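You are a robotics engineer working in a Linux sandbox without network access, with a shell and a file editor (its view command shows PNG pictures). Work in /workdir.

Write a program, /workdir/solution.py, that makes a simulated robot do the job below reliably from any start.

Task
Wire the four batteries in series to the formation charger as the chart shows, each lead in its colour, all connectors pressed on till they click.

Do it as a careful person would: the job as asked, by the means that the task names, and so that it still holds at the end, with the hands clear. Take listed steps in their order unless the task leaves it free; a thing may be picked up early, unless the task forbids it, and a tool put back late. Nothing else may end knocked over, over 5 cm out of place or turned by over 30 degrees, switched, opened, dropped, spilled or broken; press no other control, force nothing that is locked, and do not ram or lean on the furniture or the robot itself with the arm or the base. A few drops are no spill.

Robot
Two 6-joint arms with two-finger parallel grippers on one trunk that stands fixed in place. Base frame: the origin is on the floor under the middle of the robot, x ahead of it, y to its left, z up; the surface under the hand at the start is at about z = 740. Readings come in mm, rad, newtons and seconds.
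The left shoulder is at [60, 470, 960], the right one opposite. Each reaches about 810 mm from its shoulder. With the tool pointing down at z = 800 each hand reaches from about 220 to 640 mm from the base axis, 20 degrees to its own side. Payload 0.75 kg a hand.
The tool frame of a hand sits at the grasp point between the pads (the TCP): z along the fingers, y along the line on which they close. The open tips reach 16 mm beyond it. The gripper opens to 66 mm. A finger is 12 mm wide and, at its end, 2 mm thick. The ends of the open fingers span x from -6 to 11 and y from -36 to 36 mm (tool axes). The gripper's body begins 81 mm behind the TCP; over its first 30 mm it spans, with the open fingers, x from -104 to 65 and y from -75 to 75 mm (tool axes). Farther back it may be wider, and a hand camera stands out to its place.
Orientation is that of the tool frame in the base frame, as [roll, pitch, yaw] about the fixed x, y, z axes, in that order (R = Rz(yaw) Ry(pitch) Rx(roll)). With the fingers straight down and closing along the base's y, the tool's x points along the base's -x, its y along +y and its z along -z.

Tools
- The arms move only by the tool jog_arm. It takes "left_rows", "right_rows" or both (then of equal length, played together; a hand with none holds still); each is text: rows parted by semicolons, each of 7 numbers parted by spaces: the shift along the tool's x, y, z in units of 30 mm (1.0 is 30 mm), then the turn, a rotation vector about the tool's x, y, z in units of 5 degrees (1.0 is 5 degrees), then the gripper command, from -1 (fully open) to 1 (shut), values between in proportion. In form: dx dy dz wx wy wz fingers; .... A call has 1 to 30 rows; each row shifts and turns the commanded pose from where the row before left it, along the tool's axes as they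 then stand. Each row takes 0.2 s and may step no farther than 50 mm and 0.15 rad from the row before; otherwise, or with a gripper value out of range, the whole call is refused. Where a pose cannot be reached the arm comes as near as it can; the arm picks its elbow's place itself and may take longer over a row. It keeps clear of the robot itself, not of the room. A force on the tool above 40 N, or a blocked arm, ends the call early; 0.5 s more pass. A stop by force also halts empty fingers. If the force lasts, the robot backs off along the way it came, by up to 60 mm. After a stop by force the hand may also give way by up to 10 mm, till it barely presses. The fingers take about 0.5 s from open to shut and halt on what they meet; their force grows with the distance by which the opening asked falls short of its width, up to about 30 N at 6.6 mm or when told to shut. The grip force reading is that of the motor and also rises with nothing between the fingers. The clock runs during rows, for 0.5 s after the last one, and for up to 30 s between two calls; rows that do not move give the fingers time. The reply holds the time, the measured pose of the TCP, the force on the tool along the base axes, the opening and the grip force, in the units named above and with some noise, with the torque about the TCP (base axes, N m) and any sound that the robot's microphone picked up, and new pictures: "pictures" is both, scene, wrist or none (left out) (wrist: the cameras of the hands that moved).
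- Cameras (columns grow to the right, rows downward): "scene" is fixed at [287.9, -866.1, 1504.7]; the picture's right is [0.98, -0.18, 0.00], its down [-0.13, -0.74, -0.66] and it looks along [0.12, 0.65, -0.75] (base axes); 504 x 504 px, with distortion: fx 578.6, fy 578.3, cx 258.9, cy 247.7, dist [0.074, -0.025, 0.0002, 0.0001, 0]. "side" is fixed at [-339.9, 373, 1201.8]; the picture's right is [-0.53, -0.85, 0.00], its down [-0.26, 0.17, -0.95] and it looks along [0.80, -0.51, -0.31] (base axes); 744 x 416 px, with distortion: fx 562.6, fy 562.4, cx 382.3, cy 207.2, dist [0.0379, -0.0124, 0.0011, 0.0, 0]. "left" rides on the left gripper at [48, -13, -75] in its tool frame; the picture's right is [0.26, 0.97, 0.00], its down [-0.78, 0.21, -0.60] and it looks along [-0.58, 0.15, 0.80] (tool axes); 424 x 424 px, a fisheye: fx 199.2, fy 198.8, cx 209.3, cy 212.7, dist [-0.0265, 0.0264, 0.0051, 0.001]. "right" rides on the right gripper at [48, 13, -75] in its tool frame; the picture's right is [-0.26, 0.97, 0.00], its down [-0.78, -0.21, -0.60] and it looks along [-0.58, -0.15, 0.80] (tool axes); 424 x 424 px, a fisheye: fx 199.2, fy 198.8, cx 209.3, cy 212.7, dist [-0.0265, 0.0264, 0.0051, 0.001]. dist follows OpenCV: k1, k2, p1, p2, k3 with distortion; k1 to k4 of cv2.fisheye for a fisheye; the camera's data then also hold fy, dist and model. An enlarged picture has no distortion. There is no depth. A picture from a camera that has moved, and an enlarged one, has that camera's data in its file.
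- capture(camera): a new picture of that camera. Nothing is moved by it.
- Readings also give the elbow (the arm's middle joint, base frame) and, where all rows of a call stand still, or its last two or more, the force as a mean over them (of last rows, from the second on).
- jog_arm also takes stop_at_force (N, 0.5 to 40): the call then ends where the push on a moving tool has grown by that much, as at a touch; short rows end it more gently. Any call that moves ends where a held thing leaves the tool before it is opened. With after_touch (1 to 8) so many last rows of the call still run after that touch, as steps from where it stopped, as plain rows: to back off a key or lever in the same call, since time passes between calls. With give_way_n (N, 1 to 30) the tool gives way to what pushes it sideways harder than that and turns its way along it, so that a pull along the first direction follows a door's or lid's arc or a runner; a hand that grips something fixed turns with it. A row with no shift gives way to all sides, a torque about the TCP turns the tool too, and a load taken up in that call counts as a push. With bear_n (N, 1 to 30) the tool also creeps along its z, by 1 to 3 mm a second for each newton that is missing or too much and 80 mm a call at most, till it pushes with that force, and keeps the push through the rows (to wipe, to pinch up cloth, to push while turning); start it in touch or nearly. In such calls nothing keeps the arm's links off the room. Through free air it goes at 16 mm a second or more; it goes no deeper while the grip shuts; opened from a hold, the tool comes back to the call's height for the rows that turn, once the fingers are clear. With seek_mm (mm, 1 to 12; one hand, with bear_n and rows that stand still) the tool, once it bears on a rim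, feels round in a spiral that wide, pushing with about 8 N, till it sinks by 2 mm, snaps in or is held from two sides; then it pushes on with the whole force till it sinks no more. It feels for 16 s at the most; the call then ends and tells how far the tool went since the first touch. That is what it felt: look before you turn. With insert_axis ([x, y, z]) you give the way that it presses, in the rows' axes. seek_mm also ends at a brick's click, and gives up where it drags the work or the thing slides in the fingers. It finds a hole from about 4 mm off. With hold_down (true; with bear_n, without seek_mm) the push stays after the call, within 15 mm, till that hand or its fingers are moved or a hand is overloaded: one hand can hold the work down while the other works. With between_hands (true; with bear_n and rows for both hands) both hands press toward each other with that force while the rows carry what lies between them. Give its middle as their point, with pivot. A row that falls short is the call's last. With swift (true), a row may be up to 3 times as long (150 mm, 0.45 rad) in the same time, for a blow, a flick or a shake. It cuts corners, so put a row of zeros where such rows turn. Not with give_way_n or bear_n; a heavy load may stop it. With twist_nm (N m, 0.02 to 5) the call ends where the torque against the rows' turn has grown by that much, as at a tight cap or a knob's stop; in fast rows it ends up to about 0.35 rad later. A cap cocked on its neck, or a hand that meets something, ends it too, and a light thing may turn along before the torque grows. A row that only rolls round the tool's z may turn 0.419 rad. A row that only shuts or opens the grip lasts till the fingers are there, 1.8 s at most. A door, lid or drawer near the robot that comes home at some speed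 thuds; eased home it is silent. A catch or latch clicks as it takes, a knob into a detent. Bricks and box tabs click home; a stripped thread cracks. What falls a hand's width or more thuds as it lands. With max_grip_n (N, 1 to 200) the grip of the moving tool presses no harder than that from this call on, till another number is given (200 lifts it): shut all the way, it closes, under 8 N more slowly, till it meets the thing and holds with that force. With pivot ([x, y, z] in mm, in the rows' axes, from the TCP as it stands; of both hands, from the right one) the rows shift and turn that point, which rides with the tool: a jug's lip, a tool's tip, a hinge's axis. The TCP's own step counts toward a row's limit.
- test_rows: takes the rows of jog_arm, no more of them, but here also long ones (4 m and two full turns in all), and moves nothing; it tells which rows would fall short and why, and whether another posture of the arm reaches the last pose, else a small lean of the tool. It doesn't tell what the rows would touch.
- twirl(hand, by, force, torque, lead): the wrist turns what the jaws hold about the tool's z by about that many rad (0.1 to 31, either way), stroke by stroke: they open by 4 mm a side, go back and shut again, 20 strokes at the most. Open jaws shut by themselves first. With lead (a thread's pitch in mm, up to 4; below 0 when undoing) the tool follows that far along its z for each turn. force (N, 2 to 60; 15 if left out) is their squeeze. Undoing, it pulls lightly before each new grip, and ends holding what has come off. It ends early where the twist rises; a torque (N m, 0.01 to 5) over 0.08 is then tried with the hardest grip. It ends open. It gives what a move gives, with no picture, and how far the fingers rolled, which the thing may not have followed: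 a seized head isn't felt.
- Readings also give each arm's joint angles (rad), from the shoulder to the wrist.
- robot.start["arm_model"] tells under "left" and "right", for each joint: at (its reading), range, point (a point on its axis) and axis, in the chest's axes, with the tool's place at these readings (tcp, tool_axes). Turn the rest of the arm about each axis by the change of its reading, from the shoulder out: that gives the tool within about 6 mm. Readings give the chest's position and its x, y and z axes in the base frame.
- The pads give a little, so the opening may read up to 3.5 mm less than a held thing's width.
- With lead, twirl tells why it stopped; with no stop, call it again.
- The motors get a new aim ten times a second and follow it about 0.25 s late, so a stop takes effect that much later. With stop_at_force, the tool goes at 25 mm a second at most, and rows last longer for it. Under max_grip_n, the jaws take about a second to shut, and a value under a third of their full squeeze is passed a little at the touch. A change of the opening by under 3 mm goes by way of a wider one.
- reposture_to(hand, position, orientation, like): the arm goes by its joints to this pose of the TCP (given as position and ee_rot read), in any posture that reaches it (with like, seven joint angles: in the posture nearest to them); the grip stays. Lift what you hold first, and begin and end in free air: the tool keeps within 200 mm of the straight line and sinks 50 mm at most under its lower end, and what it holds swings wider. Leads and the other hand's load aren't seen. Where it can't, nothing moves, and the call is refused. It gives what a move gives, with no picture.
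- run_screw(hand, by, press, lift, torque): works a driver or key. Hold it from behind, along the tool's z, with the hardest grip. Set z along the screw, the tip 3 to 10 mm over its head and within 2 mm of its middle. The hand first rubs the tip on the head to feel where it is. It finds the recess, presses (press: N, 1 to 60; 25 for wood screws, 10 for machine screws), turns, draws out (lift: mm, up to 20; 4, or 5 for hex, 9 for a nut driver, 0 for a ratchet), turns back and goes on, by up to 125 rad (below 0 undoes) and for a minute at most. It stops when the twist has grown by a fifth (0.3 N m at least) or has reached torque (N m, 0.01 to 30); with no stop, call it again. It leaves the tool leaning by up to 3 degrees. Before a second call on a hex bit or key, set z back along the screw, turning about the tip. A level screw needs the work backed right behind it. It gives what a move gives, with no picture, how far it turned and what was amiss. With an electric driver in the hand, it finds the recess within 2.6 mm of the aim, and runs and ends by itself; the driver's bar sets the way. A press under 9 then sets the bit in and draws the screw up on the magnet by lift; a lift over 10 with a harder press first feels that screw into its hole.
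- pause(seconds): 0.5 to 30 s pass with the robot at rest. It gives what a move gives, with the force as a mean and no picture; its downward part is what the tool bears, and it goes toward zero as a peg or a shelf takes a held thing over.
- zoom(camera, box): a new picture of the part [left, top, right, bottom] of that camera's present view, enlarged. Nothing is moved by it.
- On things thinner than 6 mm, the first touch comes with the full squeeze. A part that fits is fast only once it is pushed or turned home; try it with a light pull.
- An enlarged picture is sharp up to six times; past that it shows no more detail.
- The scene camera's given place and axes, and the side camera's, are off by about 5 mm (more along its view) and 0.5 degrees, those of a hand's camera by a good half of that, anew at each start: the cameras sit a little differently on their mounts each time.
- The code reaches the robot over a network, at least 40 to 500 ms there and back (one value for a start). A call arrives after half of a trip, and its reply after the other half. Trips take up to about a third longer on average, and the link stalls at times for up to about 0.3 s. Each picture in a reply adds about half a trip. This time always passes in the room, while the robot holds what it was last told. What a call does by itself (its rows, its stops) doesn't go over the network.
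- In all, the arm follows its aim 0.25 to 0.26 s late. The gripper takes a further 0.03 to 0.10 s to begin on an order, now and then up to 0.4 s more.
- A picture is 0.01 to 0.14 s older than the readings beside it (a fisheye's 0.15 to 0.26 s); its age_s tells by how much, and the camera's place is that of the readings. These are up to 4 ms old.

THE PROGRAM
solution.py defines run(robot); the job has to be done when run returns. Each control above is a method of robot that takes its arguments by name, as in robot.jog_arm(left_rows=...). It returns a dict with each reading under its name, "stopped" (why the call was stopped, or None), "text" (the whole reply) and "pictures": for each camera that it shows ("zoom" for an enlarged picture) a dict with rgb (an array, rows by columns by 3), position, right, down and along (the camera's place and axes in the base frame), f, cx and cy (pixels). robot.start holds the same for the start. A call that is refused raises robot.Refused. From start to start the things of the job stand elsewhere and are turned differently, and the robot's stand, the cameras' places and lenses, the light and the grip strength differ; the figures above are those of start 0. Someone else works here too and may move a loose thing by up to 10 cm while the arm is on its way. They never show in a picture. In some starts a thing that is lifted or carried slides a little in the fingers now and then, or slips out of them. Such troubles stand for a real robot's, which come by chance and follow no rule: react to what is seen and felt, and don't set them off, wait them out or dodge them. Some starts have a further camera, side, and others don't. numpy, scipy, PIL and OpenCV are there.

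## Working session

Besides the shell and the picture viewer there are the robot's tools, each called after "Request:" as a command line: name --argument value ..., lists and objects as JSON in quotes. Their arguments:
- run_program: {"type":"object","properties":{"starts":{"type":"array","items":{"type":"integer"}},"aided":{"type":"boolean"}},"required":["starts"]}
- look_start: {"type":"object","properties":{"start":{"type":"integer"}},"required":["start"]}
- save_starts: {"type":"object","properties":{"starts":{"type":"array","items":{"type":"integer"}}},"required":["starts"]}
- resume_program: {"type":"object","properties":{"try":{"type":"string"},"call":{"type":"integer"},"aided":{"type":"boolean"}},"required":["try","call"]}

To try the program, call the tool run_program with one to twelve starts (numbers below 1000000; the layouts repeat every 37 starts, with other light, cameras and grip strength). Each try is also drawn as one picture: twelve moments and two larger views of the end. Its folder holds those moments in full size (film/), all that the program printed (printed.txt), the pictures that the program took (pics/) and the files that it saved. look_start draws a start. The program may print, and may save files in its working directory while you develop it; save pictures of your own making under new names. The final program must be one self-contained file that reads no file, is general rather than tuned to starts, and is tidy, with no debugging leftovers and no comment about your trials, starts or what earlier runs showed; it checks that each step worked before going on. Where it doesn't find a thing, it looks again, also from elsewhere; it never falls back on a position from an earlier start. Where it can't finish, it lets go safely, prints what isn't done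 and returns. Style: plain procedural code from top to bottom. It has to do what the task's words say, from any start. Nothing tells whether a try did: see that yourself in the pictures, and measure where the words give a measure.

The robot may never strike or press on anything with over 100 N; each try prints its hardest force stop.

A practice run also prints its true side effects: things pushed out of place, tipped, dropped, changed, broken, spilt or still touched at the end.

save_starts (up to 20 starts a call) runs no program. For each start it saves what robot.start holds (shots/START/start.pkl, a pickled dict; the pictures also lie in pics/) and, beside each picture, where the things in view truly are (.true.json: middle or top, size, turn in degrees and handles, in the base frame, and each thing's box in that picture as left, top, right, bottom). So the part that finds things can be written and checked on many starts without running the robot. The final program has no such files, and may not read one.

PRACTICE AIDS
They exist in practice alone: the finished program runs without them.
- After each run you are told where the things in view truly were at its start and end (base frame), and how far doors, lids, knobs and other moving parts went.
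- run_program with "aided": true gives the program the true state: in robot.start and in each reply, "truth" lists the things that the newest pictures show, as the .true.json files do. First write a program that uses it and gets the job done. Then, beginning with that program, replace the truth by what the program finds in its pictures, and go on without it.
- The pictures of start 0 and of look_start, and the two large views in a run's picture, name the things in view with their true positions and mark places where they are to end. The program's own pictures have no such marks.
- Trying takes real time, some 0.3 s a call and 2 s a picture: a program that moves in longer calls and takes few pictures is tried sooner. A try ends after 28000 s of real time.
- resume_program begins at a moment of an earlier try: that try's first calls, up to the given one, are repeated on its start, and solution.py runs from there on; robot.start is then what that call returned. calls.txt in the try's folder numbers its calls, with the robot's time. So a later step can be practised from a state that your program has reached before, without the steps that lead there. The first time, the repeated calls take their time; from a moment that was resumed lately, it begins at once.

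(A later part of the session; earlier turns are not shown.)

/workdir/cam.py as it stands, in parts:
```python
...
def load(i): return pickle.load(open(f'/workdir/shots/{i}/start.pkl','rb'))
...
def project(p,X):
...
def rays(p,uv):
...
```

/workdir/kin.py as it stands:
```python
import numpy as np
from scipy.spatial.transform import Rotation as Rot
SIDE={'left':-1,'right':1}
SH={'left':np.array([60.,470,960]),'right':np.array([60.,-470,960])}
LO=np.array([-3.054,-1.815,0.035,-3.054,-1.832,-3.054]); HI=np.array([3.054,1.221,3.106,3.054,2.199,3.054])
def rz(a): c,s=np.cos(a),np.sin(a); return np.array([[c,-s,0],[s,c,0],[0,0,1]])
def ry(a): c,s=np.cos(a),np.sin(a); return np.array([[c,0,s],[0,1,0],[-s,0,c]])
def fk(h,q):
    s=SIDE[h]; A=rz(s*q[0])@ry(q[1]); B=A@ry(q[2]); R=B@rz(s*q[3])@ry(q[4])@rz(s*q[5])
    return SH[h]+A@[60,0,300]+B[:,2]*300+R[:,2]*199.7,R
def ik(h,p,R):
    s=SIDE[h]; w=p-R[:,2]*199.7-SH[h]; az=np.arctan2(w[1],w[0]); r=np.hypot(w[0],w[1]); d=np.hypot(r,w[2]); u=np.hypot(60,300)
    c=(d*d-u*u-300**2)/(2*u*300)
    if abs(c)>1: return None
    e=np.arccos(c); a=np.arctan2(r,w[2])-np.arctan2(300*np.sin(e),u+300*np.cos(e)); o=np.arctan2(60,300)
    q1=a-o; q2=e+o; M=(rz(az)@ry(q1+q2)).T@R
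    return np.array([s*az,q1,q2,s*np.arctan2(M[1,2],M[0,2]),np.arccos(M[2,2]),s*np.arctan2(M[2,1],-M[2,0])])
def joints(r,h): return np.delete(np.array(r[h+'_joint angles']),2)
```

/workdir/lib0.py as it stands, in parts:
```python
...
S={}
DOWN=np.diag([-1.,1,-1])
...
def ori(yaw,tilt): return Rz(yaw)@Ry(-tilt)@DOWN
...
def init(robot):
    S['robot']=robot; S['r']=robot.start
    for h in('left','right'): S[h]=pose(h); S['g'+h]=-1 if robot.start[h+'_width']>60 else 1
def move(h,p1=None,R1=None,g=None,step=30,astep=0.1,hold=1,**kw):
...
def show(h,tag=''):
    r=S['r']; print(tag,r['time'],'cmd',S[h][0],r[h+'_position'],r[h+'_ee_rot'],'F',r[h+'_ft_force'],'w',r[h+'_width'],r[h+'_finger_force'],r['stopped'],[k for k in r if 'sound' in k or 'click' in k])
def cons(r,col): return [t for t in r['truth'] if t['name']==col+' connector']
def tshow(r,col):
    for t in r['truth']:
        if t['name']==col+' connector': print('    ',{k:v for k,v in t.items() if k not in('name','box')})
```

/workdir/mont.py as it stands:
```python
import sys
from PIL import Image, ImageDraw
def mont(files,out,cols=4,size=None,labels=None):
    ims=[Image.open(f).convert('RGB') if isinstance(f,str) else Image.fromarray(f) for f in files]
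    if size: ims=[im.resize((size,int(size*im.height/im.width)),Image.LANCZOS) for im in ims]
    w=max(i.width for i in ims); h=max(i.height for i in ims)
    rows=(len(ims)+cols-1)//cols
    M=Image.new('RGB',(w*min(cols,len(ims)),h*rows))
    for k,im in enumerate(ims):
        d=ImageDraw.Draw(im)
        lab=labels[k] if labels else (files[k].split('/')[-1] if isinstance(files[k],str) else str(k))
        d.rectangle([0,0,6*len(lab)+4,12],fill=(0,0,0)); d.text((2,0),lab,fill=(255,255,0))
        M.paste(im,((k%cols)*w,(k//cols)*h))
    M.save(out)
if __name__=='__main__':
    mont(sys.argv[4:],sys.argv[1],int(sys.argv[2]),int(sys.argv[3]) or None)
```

View /workdir/view/a.png

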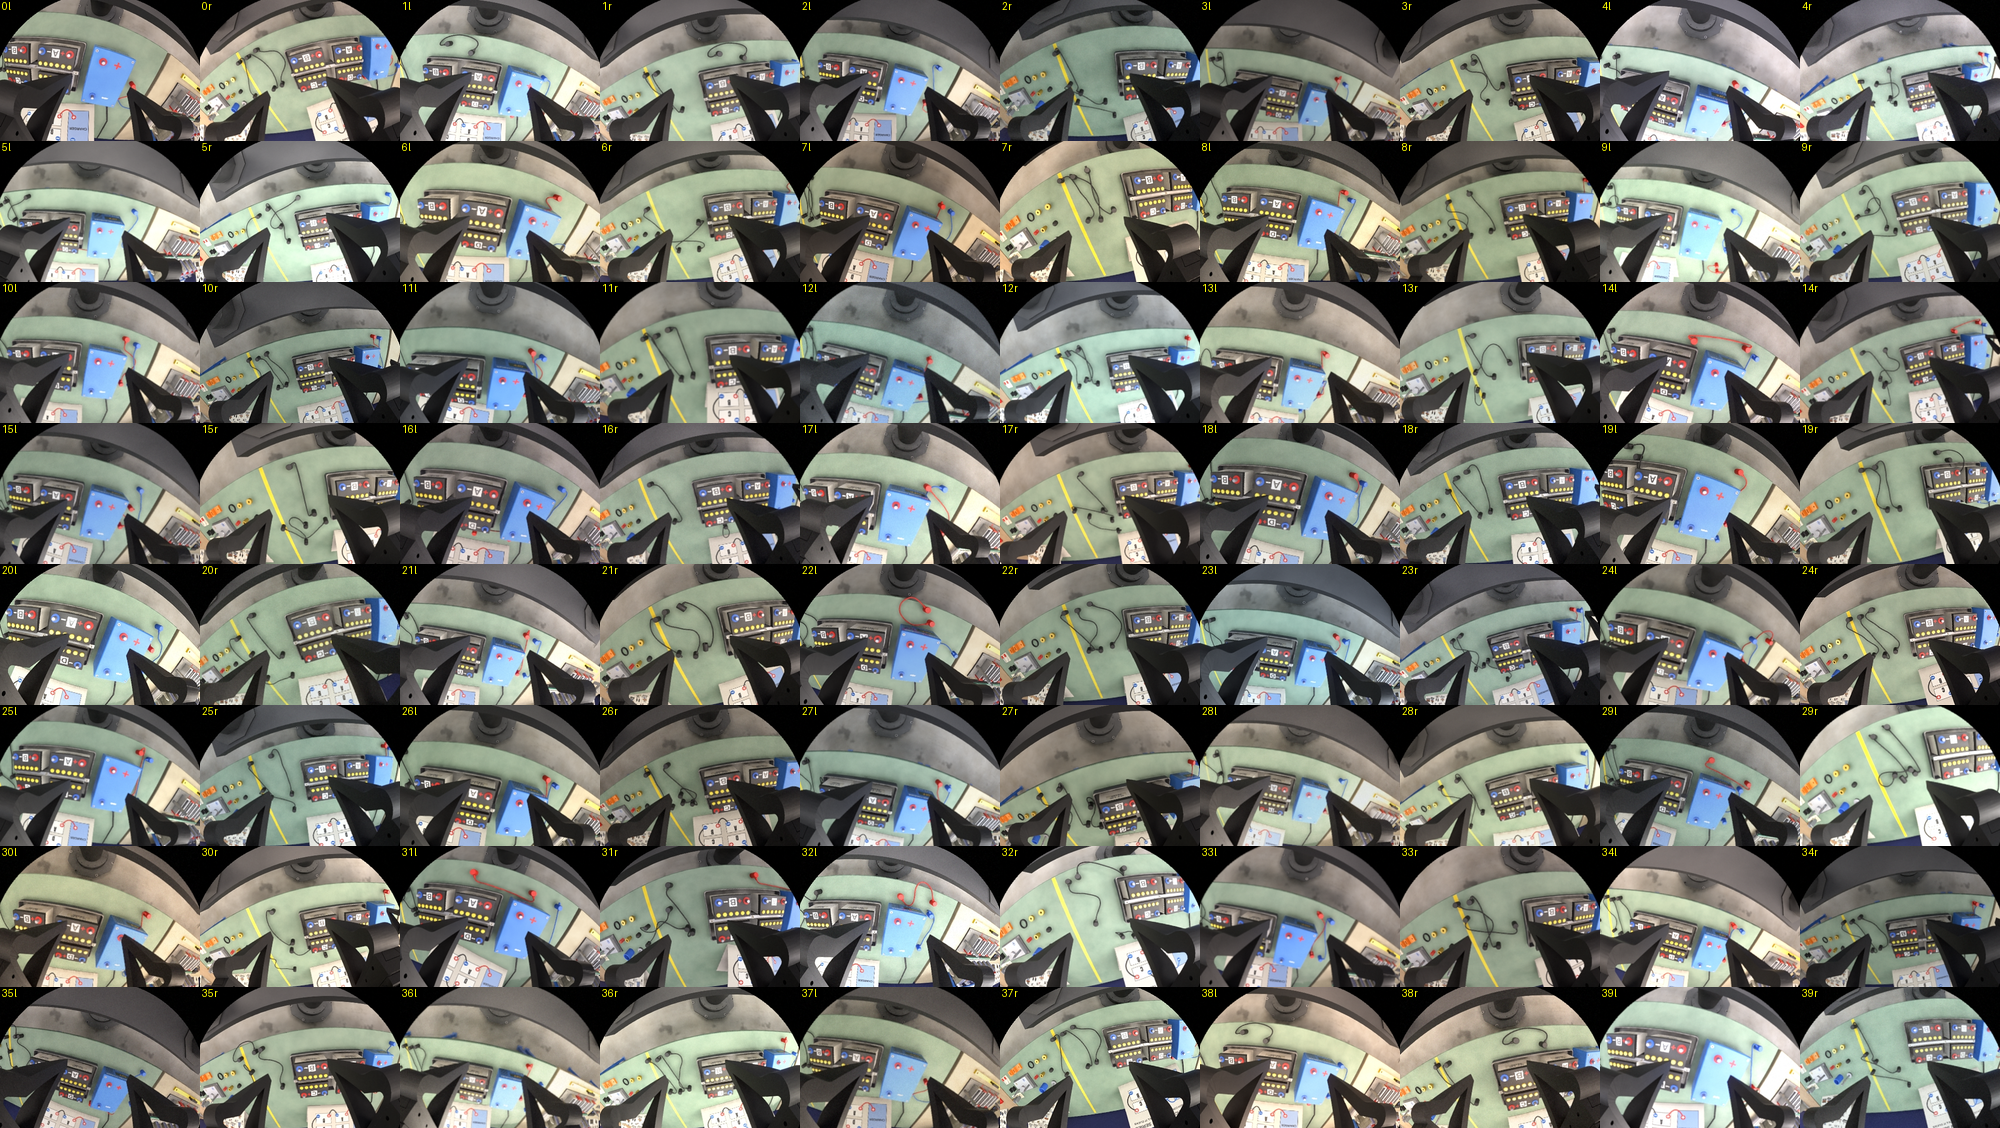

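```bash
cd /workdir; cat > m6.py <<'E'
from cam import *
from kin import *
from scipy.optimize import least_squares
from scipy.spatial import cKDTree
from mont import mont
CY=np.array([31+19.45*k for k in range(6)]); CAPS=np.array([[sx*22.9,sy*y,827.5] for sx in(-1,1) for sy in(-1,1) for y in CY])
def yb(p):
    f=p['rgb'].astype(np.float32); y=(np.minimum(f[...,0],f[...,1])-f[...,2])/(f.max(2)+10)
    yy=np.minimum(f[...,0],f[...,1])-f[...,2]
    M=(y>0.25)&(yy>35)
    n,l,st,c=cv2.connectedComponentsWithStats(M.astype(np.uint8),connectivity=4)
    return np.array([c[i] for i in range(1,n) if 6<st[i,4]<3000]),np.array([st[i,4] for i in range(1,n) if 6<st[i,4]<3000])
def moved(p,x,piv):
    R=Rot.from_rotvec(x[3:]).as_matrix(); q=dict(p); q['position']=piv+R@(p['position']-piv)+x[:3]
    for k in('right','down','along'): q[k]=R@p[k]
    return q
def pnp(p,X,piv):
    b,a=yb(p); D=rays(p,b); T=cKDTree(D); V=X-p['position']; dist=np.linalg.norm(V,axis=1); V/=dist[:,None]; res=[]
    for j in range(len(X)):
      for i in T.query_ball_point(V[j],0.16):
        w=np.cross(V[j],D[i])
        for roll in (-.08,-.04,0,.04,.08):
            R=Rot.from_rotvec(D[i]*roll)*Rot.from_rotvec(w); d=T.query(R.apply(V))[0]*dist
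            res.append((np.clip(1-(d/7)**2,0,1).sum(),R.inv().as_rotvec()))
    res.sort(key=lambda t:-t[0]); best=None
    for sc,w in res[:200:10]:
        x=np.r_[Rot.from_rotvec(w).apply(piv-p['position'])+p['position']-piv,w]
        for tol in(7,5,3,2):
            q=moved(p,x,piv); V=X-q['position']; dist=np.linalg.norm(V,axis=1); d,k=cKDTree(rays(q,b)).query(V/dist[:,None]); el=np.abs(V[:,2])/dist
            area=(np.pi*6.5**2*el+13*3*np.sqrt(1-el**2))*(p['f']/dist)**2
            ok=(d*dist<tol)&(a[k]>0.7*area)&(a[k]<1.7*area)&(el>0.35)
            if ok.sum()<4: break
            r=least_squares(lambda x:np.r_[(project(moved(p,x,piv),X[ok])-b[k[ok]]).ravel()/0.3,x[:3]/15,x[3:]/0.08],x,loss='soft_l1'); x=r.x
        else:
            s=ok.sum()-0.02*(x[:3]**2).sum()/10
            if best is None or s>best[0]: best=(s,x,ok,b[k[ok]],np.sqrt(np.mean(r.fun[:-6]**2))*0.3,np.linalg.inv(r.jac.T@r.jac))
    return best
if __name__=='__main__':
  out={}
  for st in(33,18,1,9):
    key,c,log=pickle.load(open(f'runs/007_start{st}/cal.pkl','rb')); X=CAPS+[c[0],c[1],0]
    for h,cmd,r in log:
        p=r['pictures'][h]; piv=np.array(r[h+'_position']); B=pnp(p,X,piv)
        if B is None: print(st,h,'none'); continue
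        R=Rot.from_euler('xyz',r[h+'_ee_rot']).as_matrix()
        print(st,h[0],B[2].sum(),f'{B[4]:.2f}','dp',B[1][:3].round(1),'dp_tool',(R.T@B[1][:3]).round(1),'rot',np.degrees(B[1][3:]).round(1),'tool',np.degrees(R.T@B[1][3:]).round(1),'q',joints(r,h).round(1))
        out.setdefault((st,h),[]).append((joints(r,h),piv,R,{k:v for k,v in p.items() if k!='rgb'},X[B[2]]-[c[0],c[1],0],B[3],c,cmd))
  pickle.dump(out,open('calobs.pkl','wb'))
E
time python3 m6.py | head -60
```

```text
33 r 24 0.09 dp [-0.3 -3.3 -5.6] dp_tool [ 1.  -3.2  5.6] rot [0.8 1.9 0.1] tool [-1.1  1.8 -0. ] q [ 0.6  0.7  0.7 -0.   1.7  0.5]
33 right none
33 r 12 0.08 dp [-1.   0.6 -5.9] dp_tool [2.6 1.1 5.3] rot [1.6 1.3 0.1] tool [-1.9 -0.1  0.7] q [ 0.2  0.3  1.4  0.2  1.2 -0.6]
33 right none
33 r 24 0.12 dp [ 0.4 -2.9 -5.7] dp_tool [ 2.7 -2.4  5.3] rot [ 0.4  2.2 -0.5] tool [-1.6  1.4  0.8] q [ 0.7  0.3  1.4 -0.   1.2  0. ]
33 r 14 0.10 dp [ 2.4 -2.1 -8.1] dp_tool [ 4.  -3.   7.2] rot [ 0.6  1.9 -0.4] tool [-1.   1.3  1.2] q [ 0.6 -0.   1.8 -0.   0.8  0. ]
33 r 16 0.10 dp [-0.3 -3.3 -4.4] dp_tool [ 2.1 -0.3  5. ] rot [ 0.4  2.6 -0.6] tool [-2.7  0.1  0. ] q [ 0.7  0.6  1.  -0.2  1.7 -0.7]
33 right none
33 right none
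33 right none
33 r 21 0.20 dp [ 0.3 -3.4 -7.9] dp_tool [ 1.2 -3.2  7.8] rot [ 0.4  1.6 -0.8] tool [0.  1.7 0.8] q [ 0.7  0.2  1.6 -0.2  1.2  0.9]
33 r 24 0.10 dp [ 0.8 -3.3 -5. ] dp_tool [ 3.5 -1.9  4.5] rot [0.7 2.5 0.2] tool [-2.6  0.3  0.2] q [ 0.6  0.6  0.8  0.1  1.5 -0.6]
33 r 14 0.09 dp [ 0.  -2.  -5.5] dp_tool [ 2.6 -1.2  5.1] rot [ 1.2  2.2 -0.1] tool [-2.4  0.4  0.6] q [ 0.5  0.4  1.3  0.1  1.3 -0.4]
33 r 16 0.08 dp [ 0.5 -2.5 -4.3] dp_tool [ 2.8 -0.3  4.1] rot [ 0.4  2.6 -0.3] tool [-2.5 -0.5  0.4] q [ 0.6  0.5  1.2  0.   1.4 -1. ]
33 left none
33 l 12 0.06 dp [-1.3 -1.4 -3. ] dp_tool [0.  1.9 3. ] rot [-1.7  0.6  3.2] tool [ 0.8  1.2 -3.4] q [0.9 0.6 0.9 0.2 1.1 2.5]
33 left none
33 l 4 0.03 dp [ 1.3 -7.3 -0.3] dp_tool [-4.1 -5.7  2.2] rot [-1.6  0.2  3.3] tool [-0.1 -0.6 -3.6] q [ 1.   0.6  0.9 -0.2  1.3  0.5]
33 left none
33 l 6 0.08 dp [ 0.6 -6.  -0.7] dp_tool [-0.6 -5.9  1. ] rot [-1.1 -0.3  2.9] tool [ 0.  -0.4 -3.1] q [ 1.   0.7  0.5 -0.3  1.6  0.9]
33 left none
33 left none
33 left none
33 l 4 0.07 dp [ 0.5 -5.4  0.1] dp_tool [-3.8 -2.1  3.3] rot [-1.2  1.4  2.8] tool [-0.6 -0.4 -3.3] q [ 0.7  0.8  0.9  0.4  0.8 -0.6]
33 l 5 0.03 dp [-0.9 -5.5  0.4] dp_tool [-2.  -5.2  1. ] rot [-2.6  0.4  2.6] tool [ 0.3 -1.  -3.5] q [ 0.9  0.6  1.1 -0.3  0.8  0.4]
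33 left none
33 left none
33 left none
18 r 9 0.09 dp [-1.   0.3 -0.2] dp_tool [-0.9  0.6  0.2] rot [-0.7  1.5  1.2] tool [-1.4 -0.1 -1.4] q [ 0.6  0.4  1.3 -0.1  1.6 -1.6]
18 r 16 0.13 dp [-0.5 -1.4 -1.4] dp_tool [ 1.7 -0.1  1.1] rot [-0.1  0.8  1.4] tool [-0.9  0.4 -1.3] q [ 0.8  0.1  1.6  0.1  1.3 -0.4]
18 r 21 0.13 dp [ 1.  -1.  -1.9] dp_tool [-0.5 -1.4  1.8] rot [0.1 0.8 1.4] tool [-0.3  0.6 -1.5] q [1.  0.5 1.  0.  1.8 0.3]
18 r 13 0.17 dp [-0.   0.2 -1.1] dp_tool [0.4 0.1 1. ] rot [-0.4  0.6  1.4] tool [-0.9  0.7 -1.1] q [ 0.5  0.1  1.7  0.3  1.  -0.6]
18 r 22 0.18 dp [-1.5 -2.2 -3.3] dp_tool [-2.5  1.9  2.9] rot [-1.1  0.4  1.3] tool [-0.8 -0.7 -1.3] q [ 0.9  0.5  1.  -0.   1.5 -2.5]
18 r 7 0.15 dp [ 3.6  1.7 -7. ] dp_tool [2.2 0.  7.8] rot [-0.8  2.1  2.2] tool [-2.2 -1.8 -1.2] q [ 0.4  0.2  1.4  0.3  1.1 -2.1]
18 r 18 0.13 dp [-2.2  0.8 -2.6] dp_tool [2.8 0.9 2. ] rot [-0.8  0.   1.1] tool [ 0.5  0.  -1.3] q [ 0.8 -0.1  1.7 -0.2  1.3  0.8]
18 r 22 0.13 dp [-1.2 -2.7 -2.5] dp_tool [3.6 0.1 1.2] rot [-0.2  0.2  1.5] tool [-0.7  0.3 -1.4] q [ 0.8  0.1  1.5  0.1  1.2 -0.4]
18 r 10 0.13 dp [-1.4 -1.3 -1.8] dp_tool [1.1 1.5 1.8] rot [-0.3  0.5  1.3] tool [-0.5  0.3 -1.3] q [ 0.8  0.1  1.8 -0.   1.2 -0.9]
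18 r 6 0.17 dp [-1.9 -0.5 -3.9] dp_tool [1.9 1.3 3.7] rot [1.4 0.3 1.5] tool [-1.2 -1.  -1.4] q [ 0.3  0.4  1.5  0.1  1.2 -0.7]
18 r 13 0.07 dp [ 0.  -0.4 -1.5] dp_tool [ 0.5 -0.4  1.4] rot [-0.5  0.8  1.2] tool [-0.3  1.  -1.2] q [0.7 0.4 1.5 0.  1.1 0. ]
18 r 24 0.13 dp [-1.  -1.5 -3.2] dp_tool [ 2.8 -0.8  2.2] rot [-0.8  0.2  1.1] tool [ 0.1  0.6 -1.3] q [ 0.9  0.2  1.4 -0.2  1.1  0.5]
18 r 24 0.14 dp [-2.5 -0.3 -2.9] dp_tool [-1.2  2.5  2.7] rot [-0.4  1.1  1. ] tool [-0.6  0.3 -1.4] q [ 1.   0.4  1.  -0.3  2.  -0.8]
18 r 20 0.14 dp [-0.2  0.4 -1.4] dp_tool [-0.6  0.3  1.3] rot [-0.5  1.2  1.2] tool [-0.7  0.8 -1.4] q [ 0.9  0.3  1.2 -0.1  1.8 -0.4]
18 l 12 0.07 dp [ 4.4 -0.2 -3.5] dp_tool [-1.   4.2  3.5] rot [ 0.6  0.1 -0.3] tool [-0.1  0.6  0.3] q [ 0.8  0.7  0.9  0.3  1.2 -0.2]
18 l 8 0.09 dp [ 5.5  2.  -4.2] dp_tool [-0.6  5.3  4.8] rot [ 0.2  0.3 -0.2] tool [0.1 0.3 0.1] q [ 1.   0.4  1.4 -0.1  0.9  0.2]
18 left none
18 left none
18 left none
18 l 8 0.29 dp [ 5.7  1.8 -4.1] dp_tool [-2.6  5.2  4.3] rot [ 0.3  1.  -0.6] tool [0.5 0.9 0.5] q [ 0.8  0.7  0.8 -0.   1.5  0.1]
18 l 4 0.02 dp [ 3.6 -1.8 -2.9] dp_tool [-0.1  3.5  3.4] rot [-0.   0.2 -0.6] tool [ 0.5 -0.   0.4] q [ 0.7  0.5  1.1  0.4  1.2 -0.9]
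18 l 9 0.16 dp [ 4.5  2.5 -4.1] dp_tool [-0.7  4.8  4.4] rot [ 0.3  0.2 -0.2] tool [-0.   0.3  0.2] q [ 0.9  0.6  1.  -0.   1.2  0.2]
18 left none
18 l 6 0.07 dp [ 2.4  0.5 -2.1] dp_tool [1.6 2.4 1.5] rot [-0.9 -0.2 -0.2] tool [-0.  -0.9  0.3] q [ 0.7  0.8  0.9  0.5  1.2 -1. ]
18 left none
18 l 8 0.12 dp [ 4.7 -1.  -1.8] dp_tool [0.9 4.8 1.5] rot [-0.6  0.7 -0.5] tool [ 0.7 -0.7  0. ] q [ 0.9  0.4  1.4  0.6  1.  -1.1]
18 left none
18 left none
1 r 8 0.22 dp [-0.9 -9.3 -0.9] dp_tool [ 6.2 -7.  -0.2] rot [ 1.7  2.7 -0.3] tool [-2.9  1.2  0.8] q [ 0.8  0.4  1.3 -0.   1.2  0.2]
1 r 13 0.29 dp [ 7.9 -3.9  8.1] dp_tool [-0.9 -7.7 -9.2] rot [2.2 3.1 1. ] tool [-3.2 -2.3  0.8] q [ 0.6  0.3  1.4  0.5  1.2 -1.1]
1 r 6 0.31 dp [1.2 8.1 1.3] dp_tool [-4.7  6.8  0.3] rot [ 1.   4.  -1.4] tool [-2.   3.2  2.3] q [ 0.9  0.4  1.5 -0.2  0.9  0.6]
1 r 6 0.49 dp [  9.1  -7.4 -16.3] dp_tool [  6.7 -10.9  15.4] rot [5.8 2.9 1.2] tool [-5.9 -0.3  3.1] q [ 0.7 -0.   1.9 -0.2  0.6  0.3]Exception ignored on flushing sys.stdout:
BrokenPipeError: [Errno 32] Broken pipe

real	0m33.388s
user	0m33.327s
sys	0m0.288s
```

```bash
cd /workdir; cat > m7.py <<'E'
from m6 import *
ims=[]
for st,ks in((33,[1,3,7,14,16,18]),(18,[16,17,18]),(1,[0,1,2]),(9,[14,15,16])):
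    key,c,log=pickle.load(open(f'runs/007_start{st}/cal.pkl','rb')); X=CAPS+[c[0],c[1],0]
    for k in ks:
        h,cmd,r=log[k]; p=r['pictures'][h]; im=p['rgb'].copy(); b,a=yb(p)
        for u in b: cv2.circle(im,tuple(np.int32(u)),1,(255,0,255),-1)
        for u in project(p,X): cv2.circle(im,tuple(np.int32(u)),1,(0,255,255),-1)
        ims.append(im[:300])
mont(ims,'view/a.png',5)
E
python3 m7.py
```

```text
(no output)
```

View /workdir/view/a.png

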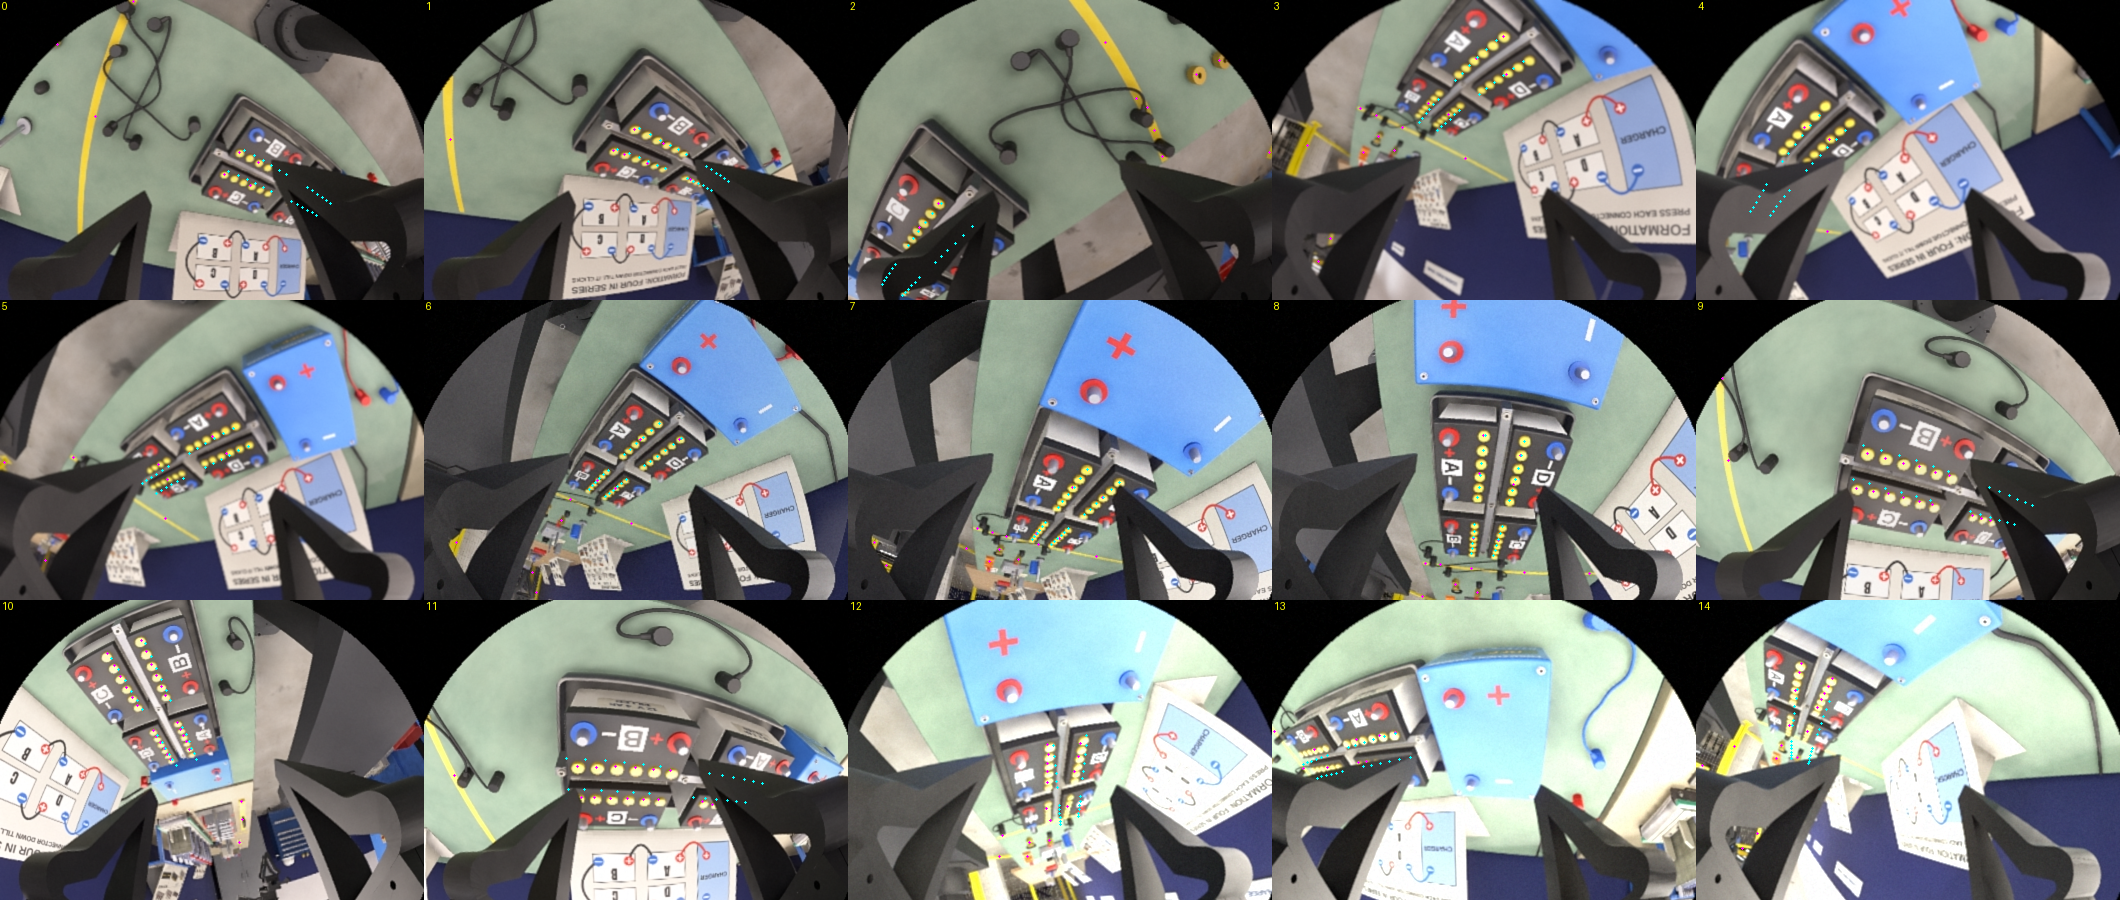

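```bash
cd /workdir; python3 - <<'E'
s=open('m6.py').read()
s=s.replace("M=(y>0.25)&(yy>35)","M=(y>0.15)&(yy>25)&(yy>0.55*cv2.dilate(cv2.GaussianBlur(yy,(0,0),0.8),np.ones((9,9))))")
s=s.replace("(el>0.35)","(el>0.3)").replace("a[k]>0.7*area","a[k]>0.6*area")
s=s.replace("        print(st,h[0],B[2]","        if 0: print(st,h[0],B[2]")
open('m6.py','w').write(s)
E
python3 m6.py | sort | uniq -c
cat > m8.py <<'E'
from m6 import *
obs=pickle.load(open('calobs.pkl','rb'))
def jac(h,q):
    p,R=fk(h,q); J=np.zeros((6,6))
    for i in range(6):
        d=q.copy(); d[i]+=1e-5; p2,R2=fk(h,d); J[:3,i]=(p2-p)/1e-5; J[3:,i]=Rot.from_matrix(R2@R.T).as_rotvec()/1e-5
    return J
def grav(h,q):
    s=SIDE[h]
    def U(q):
        A=rz(s*q[0])@ry(q[1]); B=A@ry(q[2]); R=B@rz(s*q[3])@ry(q[4])@rz(s*q[5])
        e=A@[60,0,300]; w=e+B[:,2]*300
        return (0.8*0.7*e[2]+0.8*(e[2]+w[2])/2+0.8*(w+R@[-8,0,80])[2])*0.0098
    return np.array([(U(q+np.eye(6)[i]*1e-5)-U(q))/1e-5 for i in range(6)])
for mode in ['off','off+grav','off+grav+sign']:
 for (st,h),O in obs.items():
    O=[o for o in O if len(o[4])>=8]; Js=[jac(h,o[0]) for o in O]; G=[grav(h,o[0]) for o in O]
    E=[ik(h,*o[7])-o[0] for o in O]
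    def cam(x,i):
        q,piv,R,p,X,uv,c,cmd=O[i]; dq=x[:6]+x[14:20]*G[i]+x[20:26]*np.tanh(E[i]/0.003); d=Js[i]@dq
        m=moved(p,np.r_[R@x[6:9],R@x[9:12]],p['position']); return moved(m,d,piv),X+[c[0]+x[12],c[1]+x[13],0]
    def f(x):
        out=[(project(*cam(x,i))-O[i][5]).ravel() for i in range(len(O))]
        return np.concatenate(out+[x[:6]/0.05,x[6:9]/3,x[9:12]/0.005,x[12:14]/1,x[14:20]/(0.02 if 'grav' in mode else 1e-6),x[20:26]/(0.01 if 'sign' in mode else 1e-6)])
    r=least_squares(f,np.zeros(26),loss='soft_l1',x_scale='jac'); x=r.x
    per=[np.sqrt(np.mean((project(*cam(x,i))-O[i][5])**2)) for i in range(len(O))]
    print(mode,st,h[0],len(O),f'med {np.median(per):.2f} max {max(per):.2f}','dq',np.degrees(x[:6]).round(1),'mnt',x[6:9].round(1),np.degrees(x[9:12]).round(1),x[12:14].round(1),np.degrees(x[14:20]).round(1) if 'grav' in mode else '',np.degrees(x[20:26]).round(2) if 'sign' in mode else '')
E
python3 m8.py
```

```text
      2 1 left none
      1 1 right none
      3 18 left none
      4 33 left none
      7 9 left none
      1 9 right none
off 33 r 12 med 0.18 max 0.31 dq [-0.5  0.3 -0.1  1.5  1.5 -0.3] mnt [ 0.6 -0.   2.2] [-0.3 -0.1 -0. ] [-4.7 -0. ]  
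off 33 l 9 med 0.26 max 0.52 dq [ 0.2  0.4 -0.3 -0.  -1.   3.6] mnt [-2.  -1.8 -0.6] [-0.4  0.1 -0. ] [ 1.  -0.3]  
off 18 r 13 med 0.19 max 0.32 dq [-0.1  0.6 -0.1  0.4  0.7 -1.5] mnt [-0.9  0.7 -2.6] [-0.2 -0.  -0. ] [-2.2  0.1]  
off 18 l 9 med 0.16 max 0.42 dq [-0.2  0.3 -0.1  0.3  0.5 -0.5] mnt [-2.9  3.   1. ] [-0.2 -0.  -0. ] [-0.5  0.3]  
off 1 r 12 med 0.30 max 0.41 dq [-1.4  0.  -0.3  3.5  1.8 -1.7] mnt [ 2.5 -2.4 -0.7] [ 0.  -0.2 -0. ] [-2.1 -0. ]  
off 1 l 12 med 0.20 max 0.44 dq [ 0.2  0.3 -0.2 -1.2  2.1 -1.3] mnt [-1.8 -2.1 -1. ] [-0.3 -0.2  0. ] [-6.5  2.7]  
off 9 r 10 med 0.50 max 0.78 dq [ 0.5  0.8 -0.7 -2.2  0.5  1.9] mnt [ 1.9 -1.3 -2.3] [-0.1 -0.1  0. ] [ 0.6 -3.1]  
off 9 l 3 med 0.30 max 0.45 dq [-1.6  1.  -2.6  5.8  2.6  1.2] mnt [ 0.1  3.9 -1.4] [-0.1 -0.  -0. ] [-0.1 -0.2]  
off+grav 33 r 12 med 0.17 max 0.29 dq [-0.6  0.6  0.4  1.6  1.6 -0.3] mnt [0.6 0.  2.3] [-0.3 -0.1 -0. ] [-4.3  0.1] [ 0.   0.   0.2 -0.  -0.3  0. ] 
off+grav 33 l 9 med 0.19 max 0.37 dq [ 0.3 -0.4  1.7 -0.1 -0.9  3.7] mnt [-0.9 -0.7 -0.3] [-0.2 -0.  -0. ] [0.1 0.6] [ 0.  -0.1  0.4 -0.1  0.5 -0.1] 
off+grav 18 r 13 med 0.19 max 0.30 dq [-0.1  0.2 -0.3  0.4  0.6 -1.5] mnt [-1.1  0.7 -1.7] [-0.2 -0.  -0. ] [-2.5  0.1] [-0.  -0.  -0.1 -0.2 -0.1  0. ] 
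off+grav 18 l 9 med 0.17 max 0.40 dq [-0.3  0.6 -1.   0.4  0.5 -0.6] mnt [-2.6  2.4  0.9] [-0.2 -0.1 -0. ] [-0.2  0.1] [-0.   0.  -0.2  0.4  0.1  0. ] 
off+grav 1 r 12 med 0.25 max 0.43 dq [-1.5 -0.1  0.7  3.5  1.7 -1.8] mnt [ 2.2 -2.6 -0.4] [-0.  -0.2 -0. ] [-1.3  0.1] [-0.  -0.   0.3 -0.2 -0.9  0.1] 
off+grav 1 l 12 med 0.20 max 0.44 dq [ 0.2  0.2 -0.1 -1.2  2.  -1.3] mnt [-1.8 -2.2 -1. ] [-0.3 -0.2  0. ] [-6.6  2.8] [-0.  -0.  -0.   0.   0.1  0.1] 
off+grav 9 r 10 med 0.48 max 0.60 dq [ 0.5 -0.3 -1.1 -2.3  0.3  1.9] mnt [ 1.4 -1.  -0.2] [-0.  0.  0.] [-0.1 -3.4] [ 0.  -0.1 -0.3 -0.9 -0.3 -0.1] 
off+grav 9 l 3 med 0.29 max 0.42 dq [-1.2 -2.  -0.9  4.7  1.7  1.8] mnt [-0.3  4.1 -0.7] [-0.1 -0.  -0. ] [-0.  -0.2] [ 0.  -0.3  0.1  0.2 -0.3  0. ] 
off+grav+sign 33 r 12 med 0.15 max 0.29 dq [-0.6  0.7  0.1  1.5  1.6 -0.3] mnt [ 0.8 -0.1  2.7] [-0.3 -0.2 -0. ] [-3.9  0. ] [-0.   0.   0.1  0.  -0.1  0. ] [ 0.01  0.03  0.02 -0.03 -0.    0.11]
off+grav+sign 33 l 9 med 0.16 max 0.27 dq [ 0.2  0.   1.1 -0.1 -0.7  3.7] mnt [-0.9 -0.2 -0.7] [ 0.  -0.1 -0. ] [0.2 0.2] [-0.  -0.   0.3  0.2  0.8 -0.1] [ 0.    0.01  0.01 -0.11 -0.   -0.01]
off+grav+sign 18 r 13 med 0.17 max 0.23 dq [-0.1  0.1 -0.1  0.3  0.6 -1.5] mnt [-1.3  0.5 -1.7] [-0.2 -0.  -0. ] [-2.4  0.1] [-0.  -0.  -0.  -0.2 -0.2  0. ] [-0.02 -0.05 -0.03  0.04  0.02 -0.04]
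off+grav+sign 18 l 9 med 0.15 max 0.37 dq [-0.3  0.7 -0.9  0.3  0.5 -0.6] mnt [-1.8  2.1  1.7] [-0.1 -0.  -0. ] [-0.1 -0. ] [ 0.   0.  -0.1  0.8 -0.  -0. ] [ 0.03 -0.   -0.01 -0.04 -0.04  0.06]
off+grav+sign 1 r 12 med 0.21 max 0.39 dq [-1.4 -0.1 -0.   3.4  1.7 -1.7] mnt [ 1.9 -2.8 -0.1] [-0.1 -0.1 -0. ] [-1.3  0.2] [ 0.  -0.   0.1 -0.  -0.5  0.1] [ 0.01  0.01  0.01 -0.02 -0.04  0.07]
off+grav+sign 1 l 12 med 0.20 max 0.35 dq [ 0.3  0.2 -0.7 -1.4  1.8 -1.2] mnt [-2.4 -2.1 -0.2] [-0.4 -0.1  0. ] [-5.4  1.9] [-0.  -0.  -0.2  0.2 -0.2  0. ] [ 0.04  0.02  0.04 -0.09  0.07  0.04]
off+grav+sign 9 r 10 med 0.42 max 0.59 dq [ 0.5 -1.  -1.3 -2.4 -0.2  1.8] mnt [ 1.8 -1.3  1.6] [-0.1  0.   0. ] [ 0.4 -4.6] [-0.  -0.1 -0.5 -0.2  0.3 -0.1] [-0.04 -0.    0.06 -0.04 -0.12  0.09]
off+grav+sign 9 l 3 med 0.29 max 0.40 dq [-1.3 -0.4 -0.3  4.7  1.2  1.5] mnt [-0.3  3.   0. ] [-0.1 -0.  -0. ] [ 0. -0.] [-0.  -0.   0.1  0.1 -0.1  0. ] [-0.17  0.1  -0.3  -0.    0.12  0.03]
```

```bash
cd /workdir; cat > m9.py <<'E'
from cam import *
from kin import *
for st in(33,18,1,9):
    key,c,log=pickle.load(open(f'runs/007_start{st}/cal.pkl','rb'))
    for H in SIDE:
        L=[(ik(h,*cmd),ik(h,np.array(r[h+'_position']),Rot.from_euler('xyz',r[h+'_ee_rot']).as_matrix())) for h,cmd,r in log if h==H]
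        C=np.array([a for a,b in L]); Q=np.array([b for a,b in L]); sg=np.sign(np.diff(C,axis=0)); E=(C-Q)[1:]*1000
        print(st,H,'lag',np.median(E*sg,0).round(1),'bias',np.array([ (np.median(E[sg[:,j]>0,j])+np.median(E[sg[:,j]<0,j]))/2 for j in range(6)]).round(1),'sd',(E*sg).std(0).round(1))
print(np.c_[E*sg,np.diff(C,axis=0)].round(2))
E
python3 m9.py
cat > exp.py <<'E'
def run(robot):
    init(robot); r=robot.start; h='left'
    key=round(float(r['pictures']['scene']['position'][0]),1)
    move('right',[300,-400,1050],DOWN)
    if key==157.8:
        c=np.array([274,216,756.]); R=ori(-100,0)
        move(h,[330,300,950],DOWN)
        r=move(h,c+[0,0,100],R,g=-0.4)
        r=move(h,c+[2,6,6],R,step=15); show(h)
        r=move(h,g=1); show(h)
        r=move(h,c+[20,0,120],step=10)
        P=np.array([360,120,866.])
        r=move(h,P+[0,0,15],ori(-60,0),step=10,pictures='wrist'); show(h); tshow(r,'red')
        for k in range(3):
            t=[t for t in cons(r,'red') if t['centre'][2]>800][0]
            r=move(h,S[h][0]+(P-t['centre']),step=10,pictures='wrist'); show(h); tshow(r,'red')
        for k in range(12):
            r=move(h,S[h][0]+[0,0,-3],hold=2,pictures='wrist'); show(h); print(r['left_mean force'],[t for t in cons(r,'red') if t['centre'][2]>800])
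            if 'click' in r['text']: print(r['text']); break
        r=move(h,g=-0.4,pictures='wrist'); tshow(r,'red')
        r=move(h,S[h][0]+[0,0,100],pictures='both'); tshow(r,'red')
        robot.zoom(camera='scene',box=[230,230,330,330])
        log=[]
        for yaw in (-70,20,110,-160):
          for g in((-1,0.33) if yaw==20 else (-1,)):
            R=ori(yaw if yaw!=-160 else -115,0)
            if yaw==-160: move(h,None,ori(0,0))
            r=move(h,[330,300,930],R,g=g,hold=4)
            z=robot.zoom(camera='scene',box=[130,0,430,300]); log.append((r,z))
        pickle.dump(log,open('grip.pkl','wb'))
    else:
        log=[]
        for h in('left','right'):
          move(h,[470,-330*SIDE[h],950],ori(0,-25))
          for g in(-1,0.33,1):
            r=move(h,g=g,hold=5,pictures='wrist'); z=robot.zoom(camera=h,box=[100,100,320,320]); log.append((h,r,z))
        pickle.dump(log,open('fing.pkl','wb'))
        robot.capture(camera='scene')
E
cat lib0.py kin.py exp.py > solution.py
```

```text
33 left lag [-0.9 12.2 10.6  3.7  5.3  2.5] bias [ 3.3 -1.6 -6.4 -3.1 -0.3  3.7] sd [4.2 4.4 9.2 7.  3.8 6. ]
33 right lag [ 1.3 12.6  5.   0.1  2.6  3.6] bias [-0.2 -6.5  1.7  4.5 -0.7 -1.9] sd [2.5 8.1 4.1 6.7 5.2 4.4]
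18 left lag [-1.8 14.4  3.6  1.3  0.5  2.1] bias [ 2.1  0.7 -9.3 -2.2  3.4  0.8] sd [ 3.5  3.9 11.9  4.8  4.9  5.6]
18 right lag [-1.1 11.1  6.3 -1.2  3.1  2.1] bias [-2.1 -6.5  2.6  5.6 -3.9 -3. ] sd [5.6 9.5 7.9 6.2 6.2 7.1]
1 left lag [-1.4 12.   5.3 -1.1  2.   1.2] bias [ 2.  -2.3 -6.5 -2.2  2.4  3.2] sd [3.1 4.9 8.1 9.6 5.  8.9]
1 right lag [ 1.3 11.   6.4  2.   1.5  3.4] bias [-0.5 -0.6 -3.7 -1.4  0.7  0.5] sd [3.1 6.9 9.6 4.1 4.1 4.2]
9 left lag [ 0.2 11.1  0.8  1.8  0.6  2.8] bias [ 0.7 -2.8 -6.6  0.2 -0.6  0.9] sd [1.7 7.9 8.9 3.  6.1 4.1]
9 right lag [ 0.5 10.6 11.   4.5  1.5  2.8] bias [ 1.3 -1.9 -4.1  0.1 -3.8  2.4] sd [3.1 7.  7.3 5.4 4.6 5.6]
[[ 4.04 25.9  15.23  4.45 11.81  2.67 -0.07 -0.38  0.72  0.09 -0.74 -2.09]
 [ 0.46 18.79 11.25 -1.78 -2.54  3.59  0.32 -0.36  0.17 -0.21  0.42  2.77]
 [-0.09 -0.67 15.21  6.43  9.92  2.76 -0.45  0.08  0.37  0.58 -0.71 -3.27]
 [ 0.25  5.81  6.95  8.4   0.51  5.67 -0.17  0.03 -0.21 -0.46  0.57  2.17]
 [ 4.3  10.73 14.63  2.49  6.67  7.43  0.12  0.17 -0.34 -0.03  0.36  0.28]
 [-0.97  1.59 -9.12 -2.24 -3.33  6.64 -0.18 -0.47  0.43  0.02 -0.25  0.11]
 [-0.26 10.6  14.57 -3.78 -1.67 -1.35  0.48  0.33 -0.36 -0.    0.13 -0.03]
 [ 1.13  6.45 11.03  6.45  0.94  1.3  -0.43  0.05 -0.15 -0.1   0.34 -2.59]
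 [ 0.55 14.75  8.67  5.73  8.48 -1.3  -0.06 -0.05  0.36  0.49 -0.89  0.92]
 [ 1.45 12.34  2.46  1.8   0.9   1.25  0.04 -0.12  0.2  -0.33  0.14  1.18]
 [ 8.36  3.03  4.2  12.05  1.53 17.25  0.11 -0.34  0.44 -0.21 -0.33  0.33]
 [-2.05 12.77 17.17 -8.49  4.44 -4.45 -0.49  0.13 -0.26  0.35  0.28 -0.66]
 [ 7.68  8.2  -0.19  6.18  2.41 11.77  0.66 -0.28  0.01 -0.39  0.09  1.34]]
```

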